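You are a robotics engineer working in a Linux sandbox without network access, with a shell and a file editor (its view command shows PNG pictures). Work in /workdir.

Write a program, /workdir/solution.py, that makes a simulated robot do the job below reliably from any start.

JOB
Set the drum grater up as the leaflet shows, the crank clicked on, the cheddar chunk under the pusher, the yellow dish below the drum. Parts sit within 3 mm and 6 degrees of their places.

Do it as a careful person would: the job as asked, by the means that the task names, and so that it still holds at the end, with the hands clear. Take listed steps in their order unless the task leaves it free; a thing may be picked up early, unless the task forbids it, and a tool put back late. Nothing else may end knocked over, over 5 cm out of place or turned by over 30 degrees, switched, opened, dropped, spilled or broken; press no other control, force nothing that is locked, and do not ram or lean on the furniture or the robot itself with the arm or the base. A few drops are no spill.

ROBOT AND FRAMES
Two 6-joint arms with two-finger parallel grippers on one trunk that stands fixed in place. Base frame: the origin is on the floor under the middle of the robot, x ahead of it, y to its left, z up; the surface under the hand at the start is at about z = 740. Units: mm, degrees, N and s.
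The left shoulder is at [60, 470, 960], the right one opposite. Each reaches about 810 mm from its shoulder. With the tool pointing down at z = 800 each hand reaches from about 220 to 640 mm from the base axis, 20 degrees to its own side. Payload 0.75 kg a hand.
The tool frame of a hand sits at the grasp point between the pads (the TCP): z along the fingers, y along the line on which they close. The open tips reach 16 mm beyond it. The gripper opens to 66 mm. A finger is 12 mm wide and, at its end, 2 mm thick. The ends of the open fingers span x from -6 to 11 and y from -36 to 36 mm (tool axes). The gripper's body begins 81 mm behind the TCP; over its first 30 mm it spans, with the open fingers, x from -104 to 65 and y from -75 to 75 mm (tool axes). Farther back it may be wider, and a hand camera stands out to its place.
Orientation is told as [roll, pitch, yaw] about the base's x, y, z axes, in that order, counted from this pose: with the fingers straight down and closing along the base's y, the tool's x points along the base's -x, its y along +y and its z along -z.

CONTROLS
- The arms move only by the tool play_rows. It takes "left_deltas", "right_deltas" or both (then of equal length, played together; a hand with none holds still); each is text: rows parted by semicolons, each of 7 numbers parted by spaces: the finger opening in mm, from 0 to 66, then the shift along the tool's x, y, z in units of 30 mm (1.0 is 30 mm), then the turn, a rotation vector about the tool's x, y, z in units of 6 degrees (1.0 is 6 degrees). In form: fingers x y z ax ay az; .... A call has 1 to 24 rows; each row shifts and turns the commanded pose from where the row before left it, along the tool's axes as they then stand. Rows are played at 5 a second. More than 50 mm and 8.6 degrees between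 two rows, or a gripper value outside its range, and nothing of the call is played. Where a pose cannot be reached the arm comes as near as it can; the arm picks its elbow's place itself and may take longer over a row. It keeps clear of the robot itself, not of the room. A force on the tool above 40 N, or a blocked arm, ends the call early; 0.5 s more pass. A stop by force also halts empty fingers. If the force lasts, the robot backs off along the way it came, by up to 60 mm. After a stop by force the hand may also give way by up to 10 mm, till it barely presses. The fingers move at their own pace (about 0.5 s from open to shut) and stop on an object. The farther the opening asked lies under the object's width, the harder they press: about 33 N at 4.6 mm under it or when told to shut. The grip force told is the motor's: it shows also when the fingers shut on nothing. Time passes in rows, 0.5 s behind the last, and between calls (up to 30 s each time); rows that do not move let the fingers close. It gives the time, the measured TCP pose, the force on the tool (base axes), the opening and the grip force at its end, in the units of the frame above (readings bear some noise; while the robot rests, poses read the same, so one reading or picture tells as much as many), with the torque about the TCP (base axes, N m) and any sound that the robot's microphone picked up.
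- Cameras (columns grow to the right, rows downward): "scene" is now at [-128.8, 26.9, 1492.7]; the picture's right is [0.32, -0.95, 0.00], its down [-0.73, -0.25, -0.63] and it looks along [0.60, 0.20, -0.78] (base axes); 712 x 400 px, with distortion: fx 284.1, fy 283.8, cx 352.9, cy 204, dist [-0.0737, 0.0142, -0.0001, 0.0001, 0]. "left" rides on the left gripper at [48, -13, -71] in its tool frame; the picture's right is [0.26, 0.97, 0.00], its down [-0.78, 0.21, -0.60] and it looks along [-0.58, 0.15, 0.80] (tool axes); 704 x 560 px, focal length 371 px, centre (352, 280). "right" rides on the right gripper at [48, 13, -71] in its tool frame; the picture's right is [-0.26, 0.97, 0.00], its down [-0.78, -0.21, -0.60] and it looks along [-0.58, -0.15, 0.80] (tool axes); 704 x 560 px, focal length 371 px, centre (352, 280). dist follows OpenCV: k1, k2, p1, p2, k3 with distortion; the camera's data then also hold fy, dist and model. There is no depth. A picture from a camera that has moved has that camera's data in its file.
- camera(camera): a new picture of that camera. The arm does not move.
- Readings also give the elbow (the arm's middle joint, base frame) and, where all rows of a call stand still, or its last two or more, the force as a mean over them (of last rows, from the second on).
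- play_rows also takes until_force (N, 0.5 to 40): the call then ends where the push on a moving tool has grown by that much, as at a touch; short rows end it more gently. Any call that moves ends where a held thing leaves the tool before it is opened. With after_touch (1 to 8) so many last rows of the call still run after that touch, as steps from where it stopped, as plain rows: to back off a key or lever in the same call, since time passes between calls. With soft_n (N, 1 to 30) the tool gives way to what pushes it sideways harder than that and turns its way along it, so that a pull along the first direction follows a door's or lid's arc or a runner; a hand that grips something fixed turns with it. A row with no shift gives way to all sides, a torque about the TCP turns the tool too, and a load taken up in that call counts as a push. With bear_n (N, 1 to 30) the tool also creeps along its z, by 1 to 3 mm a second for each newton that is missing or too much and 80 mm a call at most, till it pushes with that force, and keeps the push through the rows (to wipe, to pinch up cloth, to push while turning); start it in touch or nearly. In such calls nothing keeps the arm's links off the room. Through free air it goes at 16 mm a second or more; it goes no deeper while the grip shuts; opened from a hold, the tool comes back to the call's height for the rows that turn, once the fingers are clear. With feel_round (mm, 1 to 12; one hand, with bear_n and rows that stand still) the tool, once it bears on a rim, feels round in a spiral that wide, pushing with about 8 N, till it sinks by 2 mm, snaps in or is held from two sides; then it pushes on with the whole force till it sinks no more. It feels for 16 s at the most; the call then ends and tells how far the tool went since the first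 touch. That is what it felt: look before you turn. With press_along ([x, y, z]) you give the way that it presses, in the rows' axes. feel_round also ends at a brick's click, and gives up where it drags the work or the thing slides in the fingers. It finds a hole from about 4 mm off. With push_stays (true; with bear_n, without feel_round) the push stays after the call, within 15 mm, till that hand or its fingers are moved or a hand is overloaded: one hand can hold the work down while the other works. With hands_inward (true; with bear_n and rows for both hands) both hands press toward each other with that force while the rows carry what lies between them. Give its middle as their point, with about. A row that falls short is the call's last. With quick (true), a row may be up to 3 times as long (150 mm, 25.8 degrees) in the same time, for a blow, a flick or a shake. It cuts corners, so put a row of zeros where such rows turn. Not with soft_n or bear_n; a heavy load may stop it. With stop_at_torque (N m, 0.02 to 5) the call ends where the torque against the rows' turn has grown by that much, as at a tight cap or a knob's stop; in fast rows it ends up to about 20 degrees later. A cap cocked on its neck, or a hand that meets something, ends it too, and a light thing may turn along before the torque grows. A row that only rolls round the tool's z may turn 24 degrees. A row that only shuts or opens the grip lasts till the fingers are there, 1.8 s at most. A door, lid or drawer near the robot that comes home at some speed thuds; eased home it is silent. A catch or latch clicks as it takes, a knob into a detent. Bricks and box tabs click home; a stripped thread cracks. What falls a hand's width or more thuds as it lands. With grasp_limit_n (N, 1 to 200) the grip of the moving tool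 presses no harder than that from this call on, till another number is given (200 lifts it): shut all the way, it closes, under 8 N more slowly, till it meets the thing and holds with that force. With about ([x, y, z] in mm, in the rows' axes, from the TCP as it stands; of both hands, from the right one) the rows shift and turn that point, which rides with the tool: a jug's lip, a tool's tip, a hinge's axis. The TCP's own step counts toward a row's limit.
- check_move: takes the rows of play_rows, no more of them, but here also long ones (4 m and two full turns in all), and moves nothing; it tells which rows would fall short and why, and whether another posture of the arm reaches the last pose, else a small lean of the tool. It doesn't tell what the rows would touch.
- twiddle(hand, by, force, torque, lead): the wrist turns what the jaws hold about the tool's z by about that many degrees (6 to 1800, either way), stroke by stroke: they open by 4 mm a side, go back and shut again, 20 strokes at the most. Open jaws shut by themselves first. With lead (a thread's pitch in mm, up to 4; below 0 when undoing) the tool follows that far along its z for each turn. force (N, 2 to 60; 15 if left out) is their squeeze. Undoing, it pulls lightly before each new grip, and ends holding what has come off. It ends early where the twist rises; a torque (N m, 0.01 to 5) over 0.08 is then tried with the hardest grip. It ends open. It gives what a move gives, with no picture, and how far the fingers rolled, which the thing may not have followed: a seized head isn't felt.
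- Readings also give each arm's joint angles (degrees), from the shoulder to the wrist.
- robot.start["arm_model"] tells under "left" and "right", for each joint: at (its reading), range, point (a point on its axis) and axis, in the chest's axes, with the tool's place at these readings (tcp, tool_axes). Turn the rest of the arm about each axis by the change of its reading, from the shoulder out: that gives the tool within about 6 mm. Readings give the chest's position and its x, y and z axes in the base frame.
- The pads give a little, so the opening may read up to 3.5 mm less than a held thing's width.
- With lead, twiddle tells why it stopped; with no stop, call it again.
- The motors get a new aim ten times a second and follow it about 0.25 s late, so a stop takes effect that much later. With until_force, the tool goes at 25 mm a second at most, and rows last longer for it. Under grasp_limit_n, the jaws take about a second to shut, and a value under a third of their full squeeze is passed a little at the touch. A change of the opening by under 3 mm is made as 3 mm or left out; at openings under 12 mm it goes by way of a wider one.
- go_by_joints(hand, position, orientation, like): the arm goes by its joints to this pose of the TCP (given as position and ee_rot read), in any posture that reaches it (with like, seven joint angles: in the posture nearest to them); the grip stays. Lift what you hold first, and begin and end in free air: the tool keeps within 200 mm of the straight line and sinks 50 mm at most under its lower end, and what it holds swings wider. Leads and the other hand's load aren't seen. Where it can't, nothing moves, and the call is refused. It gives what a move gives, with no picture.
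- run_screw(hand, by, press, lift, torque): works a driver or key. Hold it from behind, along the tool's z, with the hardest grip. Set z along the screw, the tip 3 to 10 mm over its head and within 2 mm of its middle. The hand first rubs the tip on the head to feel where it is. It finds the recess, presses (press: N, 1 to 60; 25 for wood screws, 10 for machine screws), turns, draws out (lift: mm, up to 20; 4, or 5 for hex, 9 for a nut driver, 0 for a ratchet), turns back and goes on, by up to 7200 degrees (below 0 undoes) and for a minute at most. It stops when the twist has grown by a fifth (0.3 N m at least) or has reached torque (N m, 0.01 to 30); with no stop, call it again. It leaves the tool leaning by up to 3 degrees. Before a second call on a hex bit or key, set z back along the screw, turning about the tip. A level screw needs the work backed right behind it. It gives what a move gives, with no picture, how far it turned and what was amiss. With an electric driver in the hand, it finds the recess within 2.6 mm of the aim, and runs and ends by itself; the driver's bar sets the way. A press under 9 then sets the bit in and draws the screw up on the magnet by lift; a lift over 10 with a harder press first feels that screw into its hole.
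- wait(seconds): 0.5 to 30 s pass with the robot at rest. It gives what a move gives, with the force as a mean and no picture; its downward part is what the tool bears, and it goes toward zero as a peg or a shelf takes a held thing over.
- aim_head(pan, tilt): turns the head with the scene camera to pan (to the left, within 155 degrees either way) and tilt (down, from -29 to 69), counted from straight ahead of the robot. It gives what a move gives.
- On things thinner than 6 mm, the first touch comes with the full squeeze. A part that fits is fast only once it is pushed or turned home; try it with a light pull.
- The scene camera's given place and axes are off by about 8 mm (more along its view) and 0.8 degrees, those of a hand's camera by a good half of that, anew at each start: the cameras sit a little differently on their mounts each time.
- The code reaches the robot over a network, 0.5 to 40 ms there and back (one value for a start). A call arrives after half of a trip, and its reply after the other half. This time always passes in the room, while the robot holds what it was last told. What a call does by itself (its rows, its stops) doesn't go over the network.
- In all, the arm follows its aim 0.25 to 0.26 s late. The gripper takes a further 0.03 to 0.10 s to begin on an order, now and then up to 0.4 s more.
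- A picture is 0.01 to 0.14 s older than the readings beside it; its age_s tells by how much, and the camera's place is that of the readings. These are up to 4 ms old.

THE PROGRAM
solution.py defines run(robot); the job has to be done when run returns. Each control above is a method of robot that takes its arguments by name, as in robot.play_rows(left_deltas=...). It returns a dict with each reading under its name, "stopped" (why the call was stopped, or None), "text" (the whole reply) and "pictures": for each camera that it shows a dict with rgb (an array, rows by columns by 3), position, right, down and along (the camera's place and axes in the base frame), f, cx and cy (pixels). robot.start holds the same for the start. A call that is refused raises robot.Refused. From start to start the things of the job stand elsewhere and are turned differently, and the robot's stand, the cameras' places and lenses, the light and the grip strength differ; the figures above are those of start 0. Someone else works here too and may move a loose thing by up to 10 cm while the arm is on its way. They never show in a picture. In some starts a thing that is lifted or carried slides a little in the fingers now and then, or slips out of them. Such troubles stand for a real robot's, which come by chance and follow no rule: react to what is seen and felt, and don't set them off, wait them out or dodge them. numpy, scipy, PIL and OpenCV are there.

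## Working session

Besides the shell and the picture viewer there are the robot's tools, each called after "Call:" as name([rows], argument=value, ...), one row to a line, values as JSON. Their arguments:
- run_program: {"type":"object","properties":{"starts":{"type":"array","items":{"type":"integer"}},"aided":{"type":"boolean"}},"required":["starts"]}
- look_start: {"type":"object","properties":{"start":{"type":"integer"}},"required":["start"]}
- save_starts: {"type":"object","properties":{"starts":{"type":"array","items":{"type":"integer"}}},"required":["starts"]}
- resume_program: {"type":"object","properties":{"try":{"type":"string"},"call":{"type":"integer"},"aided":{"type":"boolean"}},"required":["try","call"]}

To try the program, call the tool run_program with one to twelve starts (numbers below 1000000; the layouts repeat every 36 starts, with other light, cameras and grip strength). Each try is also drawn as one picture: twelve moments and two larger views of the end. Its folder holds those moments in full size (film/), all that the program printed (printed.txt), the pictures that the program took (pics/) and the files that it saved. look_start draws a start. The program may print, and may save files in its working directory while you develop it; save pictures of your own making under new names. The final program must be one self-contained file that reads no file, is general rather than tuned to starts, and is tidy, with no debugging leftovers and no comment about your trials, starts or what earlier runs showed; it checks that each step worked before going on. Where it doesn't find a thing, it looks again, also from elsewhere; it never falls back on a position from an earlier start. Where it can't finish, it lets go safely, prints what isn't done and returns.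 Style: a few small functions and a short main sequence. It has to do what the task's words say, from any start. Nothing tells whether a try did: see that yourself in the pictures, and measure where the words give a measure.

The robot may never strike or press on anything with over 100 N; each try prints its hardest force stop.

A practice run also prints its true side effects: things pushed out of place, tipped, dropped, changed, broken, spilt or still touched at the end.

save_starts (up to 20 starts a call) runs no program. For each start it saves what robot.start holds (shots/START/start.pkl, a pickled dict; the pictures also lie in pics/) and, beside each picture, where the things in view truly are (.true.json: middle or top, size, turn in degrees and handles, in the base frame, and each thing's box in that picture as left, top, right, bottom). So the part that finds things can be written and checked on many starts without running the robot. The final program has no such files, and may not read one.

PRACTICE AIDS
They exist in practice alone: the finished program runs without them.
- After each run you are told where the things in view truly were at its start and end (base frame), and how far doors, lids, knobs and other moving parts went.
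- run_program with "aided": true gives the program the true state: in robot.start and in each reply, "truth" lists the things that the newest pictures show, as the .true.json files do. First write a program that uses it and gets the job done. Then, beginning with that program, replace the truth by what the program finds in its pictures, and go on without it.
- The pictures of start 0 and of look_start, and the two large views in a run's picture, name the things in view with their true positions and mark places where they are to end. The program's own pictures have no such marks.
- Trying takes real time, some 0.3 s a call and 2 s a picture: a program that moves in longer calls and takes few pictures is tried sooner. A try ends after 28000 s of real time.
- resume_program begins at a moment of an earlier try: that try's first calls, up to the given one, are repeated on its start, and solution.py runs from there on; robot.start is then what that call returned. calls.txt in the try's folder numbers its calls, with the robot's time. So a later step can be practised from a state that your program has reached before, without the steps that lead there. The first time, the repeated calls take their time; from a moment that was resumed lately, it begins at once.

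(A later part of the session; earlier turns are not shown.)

```bash
cd /workdir && ls && wc -l src/*.py && awk 'length>120{print FILENAME":"FNR":"length": "$0}' src/*.py
```

```text
D.pkl
OB.pkl
W.pkl
__pycache__
ba.py
build.sh
d0.txt
d1.txt
dev
devarm.py
devlib.py
devmesh.py
devmodels.py
drops.py
dry.py
drydbg.py
ed.py
fing.py
fitdev.py
fr.py
kin.py
lib.py
lint.py
mkworlds.py
old
ov.py
par.json
pics
press.py
press2.py
pt.py
q.py
res.sh
rt.py
runs
say.py
shots
show.py
solution.py
src
start0
stops.py
stuck_plan_transfer.pkl
sv.pkl
sv.py
sv2.py
t.py
t2.py
tab.py
up.py
v
   154 src/a_geometry.py
    97 src/b_shapes.py
   159 src/c_parts.py
    93 src/d_belief.py
   151 src/e_vision.py
   241 src/f_world.py
   296 src/g_finding.py
   287 src/h_plan.py
   109 src/i_rig.py
    43 src/j_survey.py
   262 src/k_skills.py
   148 src/l_site.py
   170 src/m_steps.py
    39 src/z_main.py
  2249 total
src/a_geometry.py:3:121: The parts are found by fitting their shapes to the pictures. One Kalman filter holds their poses together with the errors
src/b_shapes.py:77:125:     ((-7.5, 8.5), 11, -22, 7.8), ((-10, 9), 15, -37, 10.3), ((-13, 11), 19, -55, 13), ((-10, 10), 20, -73, 13)] for x in xs])
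src/c_parts.py:13:123:         ("teal", loft([(0, 0, 0, 21), (15.3, 13.3, 0, 21), (15.3, 13.3, 0, 0), (20.8, 19, 2.6, 0), (20.8, 19, 2.6, 31)]))),
src/c_parts.py:31:123:     "chute": Shape(("clear", loft([(25.55, 21.7, 0, 0), (28.5, 24.5, 3, 0), (28.5, 24.5, 3, 11.8), (24.4, 20.4, 2.7, 11.8),
src/c_parts.py:41:121:     """A place to grip: the pads' frame, the width, how far the tips reach beyond, and whether it will do for seating."""
src/c_parts.py:51:126:     return [Pinch(shift(z=z) @ turn(z=angle), width, tip, cost, seats) for z in heights for angle, width in ((90, x), (0, y))]
src/c_parts.py:62:127:     "housing": box_pinches(49.7, 41.6, [96], 7)[:1] + box_pinches(49.7, 41.6, [93], 9)[1:] + box_pinches(41.7, 38, [10], 8, 1),
src/c_parts.py:67:124:                 for x, y, width, cost in [(34, 0, 9, 0), (34, -3, 9, 1), (34, 3, 9, 1), (0, -5, 18.9, 1), (0, 5, 18.9, 1)]),
src/d_belief.py:79:126:         """Takes in that a relative pose, with covariance before, has been found to be off by twist, with covariance after."""
src/d_belief.py:87:121:         """Takes in that a frame lies at this pose in another, to within sigma along its own axes or those of axes_of."""
src/e_vision.py:80:122:         return offsets[best[1]] + np.clip(nudge, -0.5, 0.5), np.clip((here[best] - 0.02) / 0.06, 0, 1) * (merit[best] > 0)
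src/e_vision.py:97:125:     return ((along > 0) & (along < norm(points, axis=1)[:, None]) & ((centres ** 2).sum(1) - along ** 2 < radii ** 2)).any(1)
src/e_vision.py:145:123:             weighted = jacobian.T * clarity / (1 + (misses / (0.3 * reach)) ** 2) / (slack ** 2 * max(len(points) / 14, 4))
src/f_world.py:76:124:         return [name] + [part for child in self.parts if self.frames[child].parent == name for part in self.borne_by(child)]
src/f_world.py:169:121:         """Which points, given in the camera's frame, nothing hides from it; eye is its pose if that is to be another."""
src/f_world.py:174:129:             faces.append(placed(self.pose(side, camera) if own else room @ self.pose(side), fingers(self.gaps[side], 1.5).faces))
src/f_world.py:185:121:         """Points on the edges that a picture should show of a part at the pose view; of one in its seat, few will do."""
src/f_world.py:194:122:         """Fits a part to a picture and learns from a good fit; gives the fit's quality, or None if little of it shows."""
src/f_world.py:203:127:             twist = search_twist(lambda steps, wide: picture.edge_support(view @ steps, points, directions, wide).mean(1), cov)
src/g_finding.py:50:126:     x, y = (np.clip(np.rint((points[..., k] - marks[0]) / CELL), 0, len(marks) - 1) for k, marks in enumerate((TOP_X, TOP_Y)))
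src/g_finding.py:84:124:                 for face in picture.project(placed(world.pose(side, picture.camera), fingers(world.gaps[side], 2.5).faces)):
src/g_finding.py:89:130:                     cv2.circle(self.open[0], picture.project(ball).astype(int).tolist(), int(radius * picture.f / ball[2]), 0, -1)
src/g_finding.py:93:130:         odds = np.array([np.exp(-0.5 * cv2.transform(np.square((tones - np.float32(mean)) / np.float32(spread)), np.ones((1, 3))))
src/g_finding.py:123:122:         points, directions, spots, colours = (values[(sights @ SIGHTS[:, :3, 2].T).argmax(1)] for values in aspects(name))
src/g_finding.py:169:124:         return spread_out(TOP, -hints * IN_REACH * self.vacant(TOP) * (taken.rough[taken.cells(centres)] > room), count, 22)
src/g_finding.py:191:124:         poses, scores, probes = np.concatenate(poses), np.concatenate(scores), shape.centre + 0.5 * shape.radius * np.eye(3)
src/g_finding.py:208:123:             return pooled([(picture.edge_support(at @ steps @ inv(middle) @ pose, points, directions, wide).mean(1), share)
src/g_finding.py:214:127:         """The quality of a thing's best fit, and a copy of the world with it there; so many views are searched and checked."""
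src/h_plan.py:31:125:         return tuple(np.moveaxis(np.clip(np.rint((points - self.CORNER) / self.CELL), 0, self.CELLS - 1).astype(int), -1, 0))
src/h_plan.py:56:126:     rows = np.r_[0, np.cumsum(np.max([travel / 25, swing / 5.5, np.abs(np.diff(dense, axis=0)).max(1) / 7], 0) / pace + 1e-6)]
src/h_plan.py:71:129:         return obstacles.clearance(np.concatenate([world.balls(side, q, gap), placed(world.tool_at(side, q), cargo)], -2), radii)
src/h_plan.py:93:122:         ways = [[start, *(raised(q + RANDOM.normal(0, scatter, 6) * [1, 1, 1, 2, 1, 2], 60) for q in (start, goal)), goal]
src/h_plan.py:213:128:     room = np.minimum(obstacles.rough[obstacles.cells(TOP[:, None] + np.outer([15, 50], [0, 0, 1]))].min(1), world.margins + 15)
src/h_plan.py:245:121:     """The first move of the cheapest series that brings a part to one of the goals, which come first among the poses."""
src/h_plan.py:281:121:     """The best hand, but for arm, and grasp to lead a part, without lifting it, through the poses of one of the ways."""
src/h_plan.py:285:122:     return cheapest(costs.reshape(len(SIDES), *ways.shape[:2], -1).max(2) + way_costs[:, None], grasps, ways[:, -1], name)
src/k_skills.py:159:128:         """The cheddar leans on the round drum, so the chute first goes over its top and then takes that along to the middle."""
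src/k_skills.py:206:121:         path = self.rig.world.joints_for(self.side, self.tool(np.interp(rows, [-1, 3], [self.gap(), end]), 2.5 * spiral))
src/k_skills.py:241:122:                 self.seat, twist = replace(self.seat, pose=self.seat.pose @ turn(z=twist)), -twist - np.copysign(8, twist)
src/l_site.py:30:121:     """Poses that lead the base by a short way to a site where both hands can work well; just its own if that will do."""
src/l_site.py:59:134:     swept = np.concatenate([placed(pose, SHAPES[part].surface[0][:1500]) for part, pose in ghosts[1:] + [("base", at) for at in way]])
src/l_site.py:70:125:     way, hold = np.concatenate([between(a, b, np.linspace(0, 1, 8)) for a, b in zip(way, way[1:])]), world.pose(side, "base")
src/m_steps.py:106:128:     watch(rig, shaft_side(world.pose("base")), world.points("cheddar", 100), "housing", unlike=world.pose("housing")[:3, 1:3].T)
src/m_steps.py:140:121:     """Sets aside a part that may keep the hands from taking the named one or bringing it to its seat; gives its name."""
```

```bash
cd /workdir && cat build.sh && cat ed.py && cat lint.py
```

```text
#!/bin/bash
cd /workdir
if [ -z "$1" ]; then cat src/[a-z]_*.py > solution.py; else cat src/[a-z]_*.py dev/common.py dev/exp.py dev/$1.py > solution.py; fi
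python3 -m py_compile solution.py && wc -l solution.py
def sub(f,a,b,n=1):
    import glob
    f=glob.glob(f'/workdir/src/{f}_*.py')[0] if len(f)==1 else f
    s=open(f).read(); assert a in s,(f,a); open(f,'w').write(s.replace(a,b) if n==0 else s.replace(a,b,n))
import ast,collections,sys
src=open('solution.py').read(); T=ast.parse(src)
use=collections.Counter(n.id for n in ast.walk(T) if isinstance(n,ast.Name) and isinstance(n.ctx,ast.Load))+collections.Counter(n.attr for n in ast.walk(T) if isinstance(n,ast.Attribute) and isinstance(n.ctx,ast.Load))
for n in ast.walk(T):
    names=[]
    if isinstance(n,(ast.FunctionDef,ast.ClassDef)): names=[n.name]
    elif isinstance(n,(ast.Import,ast.ImportFrom)): names=[a.asname or a.name for a in n.names]
    elif isinstance(n,ast.Name) and isinstance(n.ctx,ast.Store): names=[n.id]
    elif isinstance(n,ast.Attribute) and isinstance(n.ctx,ast.Store): names=[n.attr]
    for x in names:
        if not use[x] and not x.startswith('_'): print('unused',x,n.lineno)
    if isinstance(n,ast.FunctionDef):
        loc={m.id for m in ast.walk(n) if isinstance(m,ast.Name) and isinstance(m.ctx,ast.Load)}
        for a in [a.arg for a in n.args.args]+[m.id for m in ast.walk(n) if isinstance(m,ast.Name) and isinstance(m.ctx,ast.Store)]:
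            if a not in loc and a not in('self','_'): print('unused local',n.name,a)
        if n.end_lineno-n.lineno>24: print('long',n.name,n.end_lineno-n.lineno+1)
L=src.split('\n'); print('lines',len(L),'>120:',sum(len(l)>120 for l in L),'>128:',[i+1 for i,l in enumerate(L) if len(l)>128])
print('comments:',[l.strip()[-70:] for l in L if '#' in l and not l.startswith('# ---')])
```

```bash
cd /workdir && cp -r src old/src_before_tidy && cat src/a_geometry.py src/b_shapes.py src/c_parts.py
```

```text
"""Assembles the drum grater in the leaflet's order.

The parts are found by fitting their shapes to the pictures. One Kalman filter holds their poses together with the errors
of the arms and cameras, so that every picture also calibrates the robot. Lengths are in mm, angles in degrees.
"""
from contextlib import suppress
from copy import deepcopy
from dataclasses import dataclass, field, replace
from functools import cache, cached_property

import cv2
import numpy as np
from numpy.linalg import inv, norm, solve
from scipy.ndimage import distance_transform_edt
from scipy.spatial import ConvexHull, cKDTree
from scipy.spatial.distance import cdist
from scipy.spatial.transform import Rotation

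TABLE = 740.0
OPEN = 66.0
SIDES = {"left": 1, "right": -1}
RANDOM = np.random.default_rng(0)


class Trouble(Exception):
    """A step did not go as planned."""


class Stuck(Trouble):
    """No plan was found for a step."""


# ---------------------------------------------------------------------------------------------------------------- poses

def se3(twist):
    """Pose from a shift and a rotation vector; like the helpers below, it also takes arrays of them."""
    twist = np.asarray(twist, float)
    flat = twist.reshape(-1, 6)
    poses = np.tile(np.eye(4), (len(flat), 1, 1))
    poses[:, :3, :3] = Rotation.from_rotvec(flat[:, 3:], degrees=True).as_matrix()
    poses[:, :3, 3] = flat[:, :3]
    return poses.reshape(twist.shape[:-1] + (4, 4))


def log6(pose):
    turns = Rotation.from_matrix(pose[..., :3, :3].reshape(-1, 3, 3)).as_rotvec(degrees=True)
    return np.concatenate([pose[..., :3, 3], turns.reshape(pose.shape[:-2] + (3,))], -1)


def shift(x=0, y=0, z=0):
    return se3(np.stack(np.broadcast_arrays(x, y, z, 0, 0, 0), -1))


def turn(x=0, y=0, z=0):
    return se3(np.stack(np.broadcast_arrays(0, 0, 0, x, y, z), -1))


def axes(x, y, z, origin=(0, 0, 0)):
    """Pose with the given axes."""
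    pose = shift(*origin)
    pose[:3, :3] = Rotation.from_matrix(np.column_stack([x, y, z])).as_matrix()
    return pose


def placed(pose, points):
    return points @ np.swapaxes(pose[..., :3, :3], -1, -2) + pose[..., None, :3, 3]


def unit(vectors):
    return vectors / (norm(vectors, axis=-1, keepdims=True) + 1e-12)


def grid(xs, ys, zs):
    return np.stack(np.meshgrid(xs, ys, zs, indexing="ij"), -1).reshape(-1, 3).astype(float)


def adjoint(pose):
    """Carries a small twist out of the pose's frame."""
    rotation = pose[:3, :3]
    return np.block([[rotation, np.cross(np.eye(3), np.radians(pose[:3, 3])) @ rotation], [np.zeros((3, 3)), rotation]])


def between(start, end, shares):
    """Poses at these shares of the straight way from start to end."""
    return start @ se3(np.multiply.outer(shares, log6(inv(start) @ end)))


def apart(a, b):
    """Distance and angle between poses."""
    twist = log6(inv(a) @ b)
    return norm(twist[..., :3], axis=-1), norm(twist[..., 3:], axis=-1)


# ----------------------------------------------------------------------------------------------------------- kinematics

SHOULDERS = {side: shift(60, 470 * sign, 960) for side, sign in SIDES.items()}
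LINKS = np.array([shift(), shift(), shift(60, 0, 300) @ turn(y=-90), shift(300), shift(), shift()])
JOINT_AXES = np.eye(6)[[5, 4, 4, 3, 4, 3]]
FLANGE = shift(200) @ turn(y=90)
JOINT_LIMITS = np.array([[-120, -80, 18, -160, 10, -171], [120, 74, 170, 160, 122, 171]])
MOUNTS = {side: axes([0.2558 * s, 0.9667, 0], [-0.7757, 0.2051 * s, -0.5968], [-0.5769, 0.1529 * s, 0.8024],
                     [48, -12.7 * s, -71]) for side, s in SIDES.items()}


def joint_steps(q):
    """Pose of each link in the one before it."""
    return LINKS @ se3(np.asarray(q)[..., None] * JOINT_AXES)


def link_poses(q):
    """Poses of the six links in the shoulder's frame."""
    poses = joint_steps(q)
    for joint in range(1, 6):
        poses[..., joint, :, :] = poses[..., joint - 1, :, :] @ poses[..., joint, :, :]
    return poses


def forward(q):
    return link_poses(q)[..., 5, :, :] @ FLANGE


def inverse(tool):
    """Joint angles for a tool pose in the shoulder's frame; out of reach, the elbow comes out past its limit."""
    hand = tool @ inv(FLANGE)
    x, y, z = np.moveaxis(hand[..., :3, 3], -1, 0)
    upper, fore = np.hypot(60, 300), 300
    span = np.clip(norm(hand[..., :3, 3], axis=-1), 30, upper + fore - 1e-3)
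    waist, rise = np.degrees(np.arctan2(y, x)), np.degrees(np.arctan2(z, np.hypot(x, y)))
    lift = np.degrees(np.arccos((upper ** 2 + span ** 2 - fore ** 2) / (2 * upper * span)))
    pitch = np.degrees(np.arccos((fore ** 2 + span ** 2 - upper ** 2) / (2 * fore * span))) - rise
    shoulder = np.degrees(np.arctan2(300, 60)) - rise - lift
    w = turn(y=-pitch) @ turn(z=-waist) @ hand
    wrist = np.degrees([np.arctan2(w[..., 1, 0], -w[..., 2, 0]), np.arccos(np.clip(w[..., 0, 0], -1, 1)),
                        np.arctan2(w[..., 0, 1], w[..., 0, 2])])
    return np.stack([waist, shoulder, pitch + 90 - shoulder, *wrist], -1)


def joint_room(q):
    """Degrees left to the nearest joint limit."""
    return np.minimum(q - JOINT_LIMITS[0], JOINT_LIMITS[1] - q).min(-1)


def torques(q, force, point):
    """Torque about each joint from a force at a point that is given in the tool's frame."""
    links = link_poses(q)
    joint_axes = np.einsum("jab,jb->ja", links[:, :3, :3], JOINT_AXES[:, 3:])
    return np.cross(joint_axes, placed(links[5] @ FLANGE, np.array([point])) - links[:, :3, 3]) @ force


def borne(q):
    """What the joints have to be told to bear the hand's weight at these angles."""
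    return q + torques(q, [0, 0, 1], [-10, 0, -130]) * [0, 0.0028, 0.0019, 0.0083, 0.0034, 0.012]


# --------------------------------------------------------------------------------------------------------------- shapes

def skin(rings):
    """Triangles that join each ring of corners to the next."""
    a, b = rings, np.roll(rings, -1, 1)
    return np.concatenate([np.stack([a[:-1], b[:-1], b[1:]], 2), np.stack([a[:-1], b[1:], a[1:]], 2)]).reshape(-1, 3, 3)


def loft(sections, pose=np.eye(4), steps=4):
    """Solid whose sections are rounded boxes: half length, half width, corner radius, height."""
    angle = np.concatenate([np.linspace(quarter, quarter + 1, steps) for quarter in range(4)]) * np.pi / 2
    sx, sy = np.repeat([1, -1, -1, 1], steps), np.repeat([1, 1, -1, -1], steps)
    rings = [np.c_[sx * (x - r) + r * np.cos(angle), sy * (y - r) + r * np.sin(angle), 0 * angle + z]
             for x, y, r, z in sections]
    return skin(placed(pose, np.array(rings)))


def lathe(profile, pose=np.eye(4), steps=9):
    return loft([(r, r, r, z) for r, z in profile], pose, steps)


def block(x, y, r, bottom, top, pose=np.eye(4), steps=4):
    return loft([(0, 0, 0, bottom), (x, y, r, bottom), (x, y, r, top), (0, 0, 0, top)], pose, steps)


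class Shape:
    """Coloured solids, with the edges between their faces and points spread over their surface."""

    def __init__(self, *solids):
        faces = np.concatenate([triangles for _, triangles in solids])
        owner = np.repeat(np.arange(len(solids)), [len(triangles) for _, triangles in solids])
        normals = np.cross(faces[:, 1] - faces[:, 0], faces[:, 2] - faces[:, 0])
        keep = norm(normals, axis=1) > 1e-4
        self.faces, self.normals, self.owner = faces[keep], unit(normals[keep]), owner[keep]
        self.colours = np.array([colour for colour, _ in solids])[self.owner]
        self.corners = np.unique(self.faces.reshape(-1, 3).round(3), axis=0)
        self.centre = (self.corners.min(0) + self.corners.max(0)) / 2
        self.radius = norm(self.corners - self.centre, axis=1).max()

    @cached_property
    def edges(self):
        """Both ends of each edge, the two faces that meet there, and whether they make a crease."""
        sides = {(owner, *face[k], *face[k - 2]): index
                 for index, (owner, face) in enumerate(zip(self.owner, self.faces.round(3).tolist())) for k in range(3)}
        pairs = [(key[1:], (index, sides.get((key[0], *key[4:], *key[1:4]), index))) for key, index in sides.items()]
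        ends, faces = np.array([p[0] for p in pairs]).reshape(-1, 2, 3), np.array([p[1] for p in pairs])
        flatness = (self.normals[faces[:, 0]] * self.normals[faces[:, 1]]).sum(1)
        keep = (faces[:, 0] < faces[:, 1]) & (flatness < 0.9999)
        return ends[keep], faces[keep], flatness[keep] < 0.8

    @cached_property
    def surface(self):
        """Points about 3 mm apart, and the face that each lies on."""
        points, owners = [], []
        for index, face in enumerate(self.faces):
            shares = np.linspace(0, 1, int(norm(face - face[[1, 2, 0]], axis=1).max() / 2.5) + 2)
            u, v = (grid[np.add.outer(shares, shares) <= 1.001] for grid in np.meshgrid(shares, shares))
            points.append(np.c_[u, v, 1 - u - v] @ face)
            owners.append(np.full(len(u), index))
        points, owners = np.concatenate(points), np.concatenate(owners)
        order = RANDOM.permutation(len(points))
        keep = RANDOM.permutation(order[np.unique(np.floor(points[order] / 3), axis=0, return_index=True)[1]])
        return points[keep], owners[keep]


def fingers(gap, margin=0.0):
    """The two fingers in the tool's frame."""
    sections = np.array([(-25, 22, 6.4, 36, -68), (-25, 21.8, 6.4, 30, -50), (-14.4, 15.5, 3.45, 17.6, -20),
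                         (-1.7, 8.25, 0, 1.73, 16.2)]) + margin * np.array([-1, 1, -1, 1, 1])
    rings = np.array([[[x1, y0, z], [x1, y1, z], [x0, y1, z], [x0, y0, z]] for x0, x1, y0, y1, z in sections])
    finger = skin(np.concatenate([rings[:1, [0] * 4], rings, rings[-1:, [0] * 4]])) + [0, gap / 2, 0]
    return Shape(("black", finger), ("black", (finger * [1, -1, 1])[:, ::-1]))


FINGER_BALLS = np.array([(x, y, z, r) for xs, y, z, r in [
    ((0.5, 6), 1, 14.5, 1.8), ((-1, 7), 2.6, 8, 2.8), ((-3, 7), 5.2, 0, 4.2), ((-5, 7.5), 7.8, -10, 5.8),
    ((-7.5, 8.5), 11, -22, 7.8), ((-10, 9), 15, -37, 10.3), ((-13, 11), 19, -55, 13), ((-10, 10), 20, -73, 13)] for x in xs])
PALM_BALLS = np.array([(0, y, -98, 25) for y in (-56, -28, 0, 28, 56)] + [(0, 0, z, 36) for z in (-130, -165, -200)]
                      + [(-78, 0, -122, 35), (-45, 0, -130, 27), (48, -12, -88, 21), (48, 12, -88, 21)], float)
BALL_RADII = np.r_[FINGER_BALLS[:, 3], FINGER_BALLS[:, 3], PALM_BALLS[:, 3], [33] * 6, [45] * 5]


def hand_balls(gap):
    """Centres of balls that fill the hand, in the tool's frame."""
    finger = FINGER_BALLS[:, :3] + np.multiply.outer(gap, [0, 0.5, 0])[..., None, :]
    palm = np.broadcast_to(PALM_BALLS[:, :3], finger.shape[:-2] + (len(PALM_BALLS), 3))
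    return np.concatenate([finger, finger * [1, -1, 1], palm], -2)


def arm_balls(q, gap):
    """Centres of balls that fill the hand and the arm, in the shoulder's frame."""
    links = link_poses(q)
    return np.concatenate([placed(links[..., 5, :, :] @ FLANGE, hand_balls(gap)),
                           placed(links[..., 2, :, :], np.outer(np.arange(6), [50, 0, 0])),
                           placed(links[..., 1, :, :], np.outer(np.arange(1, 6), [0, 0, 58]))], -2)


# ---------------------------------------------------------------------------------------------------------------- parts

SHAPES = {
    "base": Shape(
        ("teal", block(100, 52, 29.8, 0, 15.8, steps=7)),
        ("teal", lathe([(40, 15.8), (40, 19), (36.6, 19), (36.6, 15.8)], shift(-50))),
        ("teal", loft([(22.1, 20.2, 3.6, 15.8), (22.1, 20.2, 3.6, 40), (15.2, 13.2, 0, 40), (15.2, 13.2, 0, 15.8)],
                      shift(40)))),
    "housing": Shape(
        ("teal", lathe([(28.4, -40), (32.9, -40), (32.9, 40), (8.4, 40), (8.4, 36), (28.4, 36), (28.4, -40)],
                       shift(z=55) @ turn(y=90))),
        ("teal", loft([(24.8, 20.8, 2.7, 77), (24.8, 20.8, 2.7, 101), (20.9, 16.8, 0, 101), (20.9, 16.8, 0, 77)])),
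        ("teal", loft([(0, 0, 0, 21), (15.3, 13.3, 0, 21), (15.3, 13.3, 0, 0), (20.8, 19, 2.6, 0), (20.8, 19, 2.6, 31)]))),
    "dish": Shape(("yellow", lathe([(0, 0), (32.7, 0), (34.8, 2.2), (43.2, 42), (42.2, 42.8), (41.3, 43), (40.5, 42.7),
                                    (39.9, 41.9), (32.6, 4.5), (0, 4.5)], steps=10))),
    "drum": Shape(
        ("white", lathe([(25, 14.8), (25, 0), (27.8, 0), (27.8, 14.8), (25, 14.8)])),
        ("steel", lathe([(25, 84.2), (25, 14.8), (27.8, 14.8), (27.8, 84.2)])),
        ("white", lathe([(0, 84.2), (27.9, 84.2), (27.9, 88.8), (26.2, 90.4), (0, 90.4)])),
        ("white", lathe([(7.4, 90.4), (7.4, 95.9), (0, 95.9)], steps=5)),
        ("white", loft([(4.7, 4.7, 0, 95.9), (4.7, 4.7, 0, 109), (3.8, 3.8, 0, 110), (0, 0, 0, 110)]))),
    "crank": Shape(
        ("white", loft([(0, 0, 0, 15), (5.4, 5.4, 0, 15), (5.4, 5.4, 0, 0), (12.1, 12.1, 8, 0), (12.1, 12.1, 8, 18.9),
                        (0, 0, 0, 18.9)], steps=5)),
        ("white", block(36.75, 9.1, 8.5, 0, 9, shift(41.75), steps=5)),
        ("teal", lathe([(8.35, 9), (11.4, 40.3), (8.1, 46), (0, 46)], shift(68.2), steps=6))),
    "cheddar": Shape(("orange", block(18.4, 14.2, 0, 0, 42))),
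    "pusher": Shape(("white", block(20.2, 16.05, 0, 0, 56.2)), ("white", block(26, 22, 7.35, 56.2, 66))),
    "column": Shape(("white", loft([(0, 0, 0, 0), (14, 12, 0, 0), (15, 13, 0, 1), (15, 13, 0, 74), (14, 12, 0, 75),
                                    (0, 0, 0, 75)]))),
    "chute": Shape(("clear", loft([(25.55, 21.7, 0, 0), (28.5, 24.5, 3, 0), (28.5, 24.5, 3, 11.8), (24.4, 20.4, 2.7, 11.8),
                                   (24.4, 20.4, 2.7, 60), (21.2, 17.2, 0, 60), (21.2, 17.2, 0, 12.1),
                                   (25.55, 21.7, 0, 12.1), (25.55, 21.7, 0, 0)]))),
    "leaflet": Shape(("white", block(210, 0.6, 0, 0, 305, shift(z=0.3) @ turn(x=-30))),
                     ("white", block(210, 95, 0, 0, 1, shift(y=98)))),
}


@dataclass
class Pinch:
    """A place to grip: the pads' frame, the width, how far the tips reach beyond, and whether it will do for seating."""
    frame: np.ndarray
    width: float
    tip: float
    cost: float = 0.0
    seats: bool = True


def box_pinches(x, y, heights, tip, cost=0.0, seats=True):
    """Pinches across both widths of a box."""
    return [Pinch(shift(z=z) @ turn(z=angle), width, tip, cost, seats) for z in heights for angle, width in ((90, x), (0, y))]


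def round_pinches(frame, width, tip, cost=0.0, seats=True):
    return [Pinch(frame @ turn(z=angle), width, tip, cost, seats) for angle in range(0, 180, 15)]


PINCHES = {
    "base": [Pinch(shift(40, 0, 34) @ turn(z=90), 44.3, 9), Pinch(shift(40, 0, 34), 40.3, 9),
             *(Pinch(shift(-50) @ turn(z=angle) @ shift(0, 38.3, 22), 3.4, 2, 12) for angle in range(0, 360, 15))],
    "column": box_pinches(30, 26, [18, 37.5, 57], 12) + box_pinches(30, 26, [8, 67], 5, 2, False),
    "housing": box_pinches(49.7, 41.6, [96], 7)[:1] + box_pinches(49.7, 41.6, [93], 9)[1:] + box_pinches(41.7, 38, [10], 8, 1),
    "drum": round_pinches(shift(z=4), 55.6, 6, 1) + [pinch for z in (30, 50, 68)
                                                      for pinch in round_pinches(shift(z=z), 55.6, 9, seats=False)],
    "crank": [Pinch(shift(z=15) @ turn(z=90), 24.2, 6), Pinch(shift(z=12), 24.2, 8),
              *(Pinch(shift(x, y, width / 2) @ turn(x=90), width, 6, cost, False)
                for x, y, width, cost in [(34, 0, 9, 0), (34, -3, 9, 1), (34, 3, 9, 1), (0, -5, 18.9, 1), (0, 5, 18.9, 1)]),
              *round_pinches(shift(68.2, 0, 34), 22, 7, 0.5, False)],
    "cheddar": box_pinches(38, 30, [9, 21, 33], 9),
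    "chute": box_pinches(48.9, 40.9, [30, 46], 12),
    "pusher": box_pinches(52, 44, [61], 7) + box_pinches(40.4, 32.1, [22, 42], 10, 0.3),
    "dish": [Pinch(turn(z=angle) @ shift(0, 39.7, 33) @ turn(x=-11.5), 4, 9) for angle in range(0, 360, 20)],
}


def box_turns(height=None):
    """The turns that leave a box as it was; given its height, also those that swap its ends."""
    turns = turn(z=[0, 180])
    return turns if height is None else np.r_[turns, turns @ shift(z=height) @ turn(x=180)]


SYMMETRIES = {"base": turn(z=[0]), "housing": turn(z=[0]), "crank": turn(z=[0]), "column": box_turns(75),
              "cheddar": box_turns(42), "chute": box_turns(), "pusher": box_turns(), "drum": turn(z=[0, 90, 180, 270]),
              "dish": turn(z=np.arange(0, 360, 20)), "leaflet": turn(z=[0])}
LOOKALIKES = {"housing": turn(z=[0, 180]), "drum": turn(z=np.arange(-42, 48, 6)), "crank": turn(z=np.arange(0, 360, 5))}


@dataclass
class Seat:
    """Where a part belongs in its host, how far it is guided on its way there, and how much play it then has.

    It comes from the direction out, and counts as home within the slack: along that direction and in all.
    """
    host: str
    pose: np.ndarray
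    depth: float
    play: tuple
    out: tuple = (0, 0, 1)
    aside: tuple = (0, 0, 0)
    spins: tuple = (0,)
    slack: tuple = (2.5, 3.5)

    @property
    def entry(self):
        """The offset from the seat at which the free way ends."""
        return np.multiply(self.out, self.depth + 25) + self.aside


SEATS = {
    "column": Seat("base", shift(40, 0, 16), 24, (0.15, 0.15, 0.2, 0.4, 0.4, 0.4)),
    "housing": Seat("column", shift(z=55), 20, (0.2, 0.2, 0.3, 0.6, 0.6, 0.6)),
    "drum": Seat("housing", shift(-54.4, 0, 55) @ turn(y=90), 76, (0.4, 0.4, 0.8, 0.4, 0.4, 3), out=(-1, 0, 0),
                 spins=tuple(range(0, 90, 15))),
    "crank": Seat("drum", shift(z=96), 14, (0.3, 0.3, 0.5, 1, 1, 3), spins=(0, 90, 180, 270)),
    "cheddar": Seat("housing", shift(z=83), 18, (1, 1.3, 0.8, 6, 2, 2), slack=(4, 5)),
    "chute": Seat("housing", shift(z=89), 36, (0.4, 0.4, 0.3, 0.4, 0.4, 1)),
    "pusher": Seat("chute", shift(z=36), 24, (0.6, 0.6, 1, 1.2, 1.2, 1.2)),
    "dish": Seat("base", shift(-50, 0, 15.8), 3.5, (2, 2, 0.5, 1, 1, 3), aside=(-25, 0, 0)),
}


def seat_poses(name, seat):
    """All poses in which a part sits right in its host."""
    return (seat.pose @ turn(z=seat.spins)[:, None] @ SYMMETRIES[name]).reshape(-1, 4, 4)


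def stack_on(base):
    """The poses of all parts of the finished grater."""
    poses = {"base": base}
    for name, seat in SEATS.items():
        poses[name] = poses[seat.host] @ seat.pose
    return poses


def grounded(name, pose):
    """The pose, shifted so that the part's middle is over the origin and its lowest point at height zero."""
    x, y, _ = placed(pose, SHAPES[name].centre[None])[0]
    return shift(-x, -y, -placed(pose, SHAPES[name].corners)[:, 2].min()) @ pose


@cache
def rests_of(name):
    """Grounded poses in which a part lies still on a level top; the one on its foot comes first."""
    shape, found = SHAPES[name], []
    corners = shape.corners - shape.surface[0].mean(0)
    for down in np.unique(ConvexHull(corners).equations[:, :3].round(4), axis=0):
        pose = np.eye(4)
        pose[:3, :3] = Rotation.align_vectors([0, 0, -1], down)[0].as_matrix()
        feet = placed(pose, corners)
        height = -feet[:, 2].min()
        margin = -ConvexHull(feet[feet[:, 2] < 0.3 - height, :2], qhull_options="QJ").equations[:, 2].max()
        found.append((margin / height + 100 * (down[2] < -0.999), down, grounded(name, pose)))
    rests = []
    for steadiness, down, pose in sorted(found, key=lambda entry: -entry[0]):
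        if steadiness > 0.09 and all((SYMMETRIES[name][:, :3, :3] @ down @ rest[2, :3]).min() > -0.7 for rest in rests):
            rests.append(pose)
    return np.array(rests)
```

```bash
cd /workdir && cat src/d_belief.py src/e_vision.py
```

```text
# --------------------------------------------------------------------------------------------------------------- belief

@dataclass
class Frame:
    parent: str
    slot: slice
    rest: np.ndarray
    error: np.ndarray = field(default_factory=lambda: np.eye(4))


class Belief:
    """A tree of frames that hang from the room, with one covariance over the errors of all of them."""

    def __init__(self):
        self.frames, self.cov = {}, np.zeros((0, 0))

    def put(self, name, parent, pose, sigma):
        """Sets a frame afresh, independent of all others."""
        if name in self.frames:
            slot = self.frames[name].slot
        else:
            slot = slice(len(self.cov), len(self.cov) + 6)
            self.cov = np.pad(self.cov, (0, 6))
        self.frames[name] = Frame(parent, slot, pose)
        self.cov[slot], self.cov[:, slot] = 0, 0
        self.loosen(name, sigma)

    def loosen(self, name, sigma, axes_of=None):
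        """Adds uncertainty to a frame, along its own axes or those of the pose axes_of."""
        slot = self.frames[name].slot
        carry = np.eye(6) if axes_of is None else adjoint(inv(self.pose(name)) @ axes_of)
        self.cov[slot, slot] += carry @ np.diag(np.square(sigma)) @ carry.T

    def fade(self, name, keep, sigma):
        """Forgets part of a frame's error."""
        frame = self.frames[name]
        frame.error = se3(keep * log6(frame.error))
        self.cov[frame.slot] *= keep
        self.cov[:, frame.slot] *= keep
        self.loosen(name, np.multiply(sigma, np.sqrt(1 - keep ** 2)))

    def move(self, name, step):
        """Moves a frame by a step along its own axes."""
        frame, carry = self.frames[name], adjoint(inv(step))
        frame.rest, frame.error = frame.rest @ frame.error @ step, np.eye(4)
        self.cov[frame.slot] = carry @ self.cov[frame.slot]
        self.cov[:, frame.slot] = self.cov[:, frame.slot] @ carry.T

    def chain(self, name):
        """A frame's pose in the room, and how its twist depends on the errors."""
        pose, jacobian = np.eye(4), np.zeros((6, len(self.cov)))
        while name != "room":
            frame = self.frames[name]
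            jacobian[:, frame.slot] = adjoint(inv(pose))
            pose, name = frame.rest @ frame.error @ pose, frame.parent
        return pose, jacobian

    def pose(self, name, seen_from="room"):
        if seen_from != "room":
            return inv(self.pose(seen_from)) @ self.pose(name)
        frame = self.frames.get(name)
        return np.eye(4) if name == "room" else self.pose(frame.parent) @ frame.rest @ frame.error

    def relative(self, name, seen_from):
        """Pose of one frame in another, with its jacobian and covariance."""
        (pose, jacobian), (origin, origin_jacobian) = self.chain(name), self.chain(seen_from)
        jacobian = jacobian - adjoint(inv(pose) @ origin) @ origin_jacobian
        return inv(origin) @ pose, jacobian, jacobian @ self.cov @ jacobian.T

    def attach(self, name, parent):
        """Hangs a frame from another parent, leaving it where it is."""
        pose, jacobian, _ = self.relative(name, parent)
        slot = self.frames[name].slot
        self.cov[slot] = jacobian @ self.cov
        self.cov[:, slot] = self.cov @ jacobian.T
        self.frames[name] = Frame(parent, slot, pose)

    def fuse(self, jacobian, before, twist, after):
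        """Takes in that a relative pose, with covariance before, has been found to be off by twist, with covariance after."""
        gain = solve(before, jacobian @ self.cov).T
        self.cov -= gain @ (before - after) @ gain.T
        self.cov = (self.cov + self.cov.T) / 2
        for frame, step in zip(self.frames.values(), se3((gain @ twist).reshape(-1, 6))):
            frame.error = frame.error @ step

    def hold_to(self, name, seen_from, pose, sigma, axes_of=None):
        """Takes in that a frame lies at this pose in another, to within sigma along its own axes or those of axes_of."""
        now, jacobian, cov = self.relative(name, seen_from)
        carry = np.eye(6) if axes_of is None else adjoint(inv(self.pose(name)) @ axes_of)
        before = cov + carry @ np.diag(np.square(sigma)) @ carry.T
        self.fuse(jacobian, before, log6(inv(now) @ pose), 0 * before)


# --------------------------------------------------------------------------------------------------------------- vision

DIRECTIONS = 8


def edge_layers(normals):
    return np.rint(np.arctan2(normals[..., 1], normals[..., 0]) * DIRECTIONS / np.pi).astype(int) % DIRECTIONS


class Picture:
    """A picture without distortion, and what stood between its camera and the parts."""

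    def __init__(self, camera, shot, joints, gaps):
        self.camera, self.joints, self.gaps = camera, joints, gaps
        rgb, self.f, self.centre = shot["rgb"], shot["f"], np.array([shot["cx"], shot["cy"]]) - 0.5
        if "dist" in shot:
            lens = np.array([[self.f, 0, self.centre[0]], [0, shot["fy"], self.centre[1]], [0, 0, 1]])
            self.f, self.centre = 1.5 * self.f, 1.5 * self.centre
            ideal = np.array([[self.f, 0, self.centre[0]], [0, self.f, self.centre[1]], [0, 0, 1]])
            size = (rgb.shape[1] * 3 // 2, rgb.shape[0] * 3 // 2)
            maps = cv2.initUndistortRectifyMap(lens, np.array(shot["dist"]), None, ideal, size, cv2.CV_32FC1)
            rgb = cv2.remap(rgb, *maps, cv2.INTER_CUBIC)
        self.rgb, self.size = rgb, np.array(rgb.shape[1::-1])

    @cached_property
    def tones(self):
        """Brightness and two colour differences, all logarithmic."""
        logs = np.log(cv2.GaussianBlur(self.rgb.astype(np.float32), (0, 0), 0.7) + 25)
        return cv2.transform(logs, np.array([[1 / 3, 1 / 3, 1 / 3], [1, 0, -1], [-0.58, 1.16, -0.58]]))

    @cached_property
    def edge_maps(self):
        """How clearly an edge of each direction passes near each pixel, with a narrow and a wide tolerance."""
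        gx, gy = (cv2.Sobel(self.tones, cv2.CV_32F, *order, scale=1 / 8) for order in ((1, 0), (0, 1)))
        xx, xy, yy = (cv2.transform(a * b, np.ones((1, 3))) for a, b in ((gx, gx), (gx, gy), (gy, gy)))
        angles = np.arange(DIRECTIONS) * np.pi / DIRECTIONS
        slopes = [np.sqrt(np.abs(xx * c * c + 2 * xy * c * s + yy * s * s))
                  for c, s in zip(np.cos(angles).tolist(), np.sin(angles).tolist())]
        edges = [np.maximum(slope - 1.5 * slopes[k - DIRECTIONS // 2] - 0.008, 0) for k, slope in enumerate(slopes)]
        edges = [edge / (edge + 0.02) for edge in edges]
        return [np.array([cv2.GaussianBlur(cv2.dilate(edge, np.ones((size, size))), (0, 0), blur) for edge in edges])
                for size, blur in ((1, 1), (5, 2.5))]

    def project(self, points):
        return points[..., :2] / np.maximum(points[..., 2:], 5) * self.f + self.centre

    def covers(self, points):
        pixels = self.project(points)
        return (points[..., 2] > 20) & (pixels > 4).all(-1) & (pixels < self.size - 5).all(-1)

    def edge_pixels(self, view, points, directions):
        """Where edge points fall in the picture, and the edges' normals there."""
        pixels = self.project(placed(view, points))
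        along = unit(self.project(placed(view, points + 0.1 * directions)) - pixels)
        return pixels, along[..., ::-1] * [-1, 1]

    def index(self, layers, pixels):
        """Where pixels lie in a flattened stack of maps of the picture's size."""
        return np.clip(np.rint(pixels), 0, self.size - 1).astype(int) @ [1, self.size[0]] + layers * self.size.prod()

    def read(self, maps, layers, pixels):
        return maps.reshape(-1, *maps.shape[3:])[self.index(layers, pixels)]

    def edge_support(self, views, points, directions, wide):
        pixels, normals = self.edge_pixels(views, points, directions)
        return self.read(self.edge_maps[wide], edge_layers(normals), pixels)

    def nearest_edges(self, pixels, normals, reach):
        """Offset along each normal to the edge that suits best, and how clear that edge is."""
        steps = np.arange(-np.ceil(reach) - 1.5, np.ceil(reach) + 1.6, 0.5)
        lines = pixels[:, None] + normals[:, None] * steps[:, None]
        beside = (normals[:, ::-1] * [-1.5, 1.5])[:, None]
        tones = sum(cv2.remap(self.tones, (lines + k * beside).astype(np.float32), None, cv2.INTER_LINEAR,
                              borderMode=cv2.BORDER_REPLICATE) for k in (-1, 0, 1)) / 3
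        slope = norm(tones[:, 3:] - tones[:, :-3], axis=2)
        before, here, after, offsets = slope[:, :-2], slope[:, 1:-1], slope[:, 2:], steps[2:-3] + 0.25
        merit = (here > before) * (here >= after) * here / (here + 0.06) * np.exp(-2 * (offsets / reach) ** 2)
        best = np.arange(len(pixels)), merit.argmax(1)
        nudge = 0.25 * (before - after)[best] / np.minimum((before - 2 * here + after)[best], -1e-6)
        return offsets[best[1]] + np.clip(nudge, -0.5, 0.5), np.clip((here[best] - 0.02) / 0.06, 0, 1) * (merit[best] > 0)


def behind_faces(points, faces):
    """Which points lie behind any of the triangles, all in the camera's frame."""
    normals = np.cross(faces[:, 1] - faces[:, 0], faces[:, 2] - faces[:, 0])
    depths = (normals * faces[:, 0]).sum(1)
    faces, normals, depths = (a[depths < 0].astype(np.float32) for a in (faces, normals, depths))
    nearer = (points - unit(points)).astype(np.float32)
    covered = nearer @ normals.T < depths
    for k in range(3):
        covered &= nearer @ np.cross(faces[:, k - 1], faces[:, k]).T <= 0
    return covered.any(1)


def behind_balls(points, centres, radii):
    along = unit(points) @ centres.T
    return ((along > 0) & (along < norm(points, axis=1)[:, None]) & ((centres ** 2).sum(1) - along ** 2 < radii ** 2)).any(1)


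def outline(shape, view, count, creases=True):
    """About count points on the edges that a camera sees of a shape at the pose view, and the edges' directions."""
    ends, faces, crease = shape.edges
    front = (shape.normals * (inv(view)[:3, 3] - shape.faces[:, 0])).sum(1) > 0
    ends = ends[(front[faces].sum(1) == 1) | (creases & crease & front[faces].any(1))]
    rays = unit(placed(view, ends))
    lengths = norm(rays[:, 1] - rays[:, 0], axis=1) + 1e-9
    marks = (np.arange(count) + 0.5) / count * lengths.sum()
    index = np.searchsorted(lengths.cumsum(), marks)
    spans = ends[index, 1] - ends[index, 0]
    points = ends[index, 1] - spans * ((lengths.cumsum()[index] - marks) / lengths[index])[:, None]
    seen = ~behind_faces(placed(view, points), placed(view, shape.faces))
    return points[seen], unit(spans[seen])


def pixel_jacobian(picture, view, points, normals):
    """How far edge points move along their normals with a twist of their shape."""
    seen = placed(view, points)
    pull = np.c_[normals, -(normals * seen[:, :2]).sum(1) / seen[:, 2]] * picture.f / seen[:, 2:] @ view[:3, :3]
    return np.c_[pull, np.radians(np.cross(points, pull))]


def search_twist(score, cov, count=1500):
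    """The twist with the best score among those that the covariance allows, by ever narrower sampling."""
    root, mean, spread = np.linalg.cholesky(cov), np.zeros(6), 1.3 * np.eye(6)
    for stage in range(7):
        draws = mean + RANDOM.standard_normal((count if stage == 0 else 400, 6)) @ spread.T
        merit = 60 * score(se3(draws @ root.T), stage < 4) - 0.5 * (draws ** 2).sum(1)
        best = draws[np.argsort(-merit)[:20]]
        mean = best[:1 if stage < 2 else 5].mean(0)
        spread = np.linalg.cholesky(0.7 * np.cov(best.T) + 0.05 * spread @ spread.T)
    return root @ mean


def fit_edges(picture, view, points, directions, cov, twist):
    """Refines a twist till the edge points lie on edges; gives it, its covariance and the share of points that do."""
    scale = picture.f / np.median(placed(view, points)[:, 2])
    slack = np.hypot(0.45, 0.22 * scale)
    for reach in (3 + 3 * slack, 2 + 2 * slack, 1.5 + 1.5 * slack):
        now = view @ se3(twist)
        pixels, normals = picture.edge_pixels(now, points, directions)
        offsets, clarity = picture.nearest_edges(pixels, normals, reach)
        jacobian, step = pixel_jacobian(picture, now, points, normals), np.zeros(6)
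        for _ in range(4):
            misses = offsets - jacobian @ step
            weighted = jacobian.T * clarity / (1 + (misses / (0.3 * reach)) ** 2) / (slack ** 2 * max(len(points) / 14, 4))
            after = inv(weighted @ jacobian + inv(cov))
            step = after @ (weighted @ offsets - solve(cov, twist))
        twist = twist + step
    return twist, after, np.mean(np.sqrt(clarity) * (np.abs(offsets - jacobian @ step) < 1.8 * slack))
```

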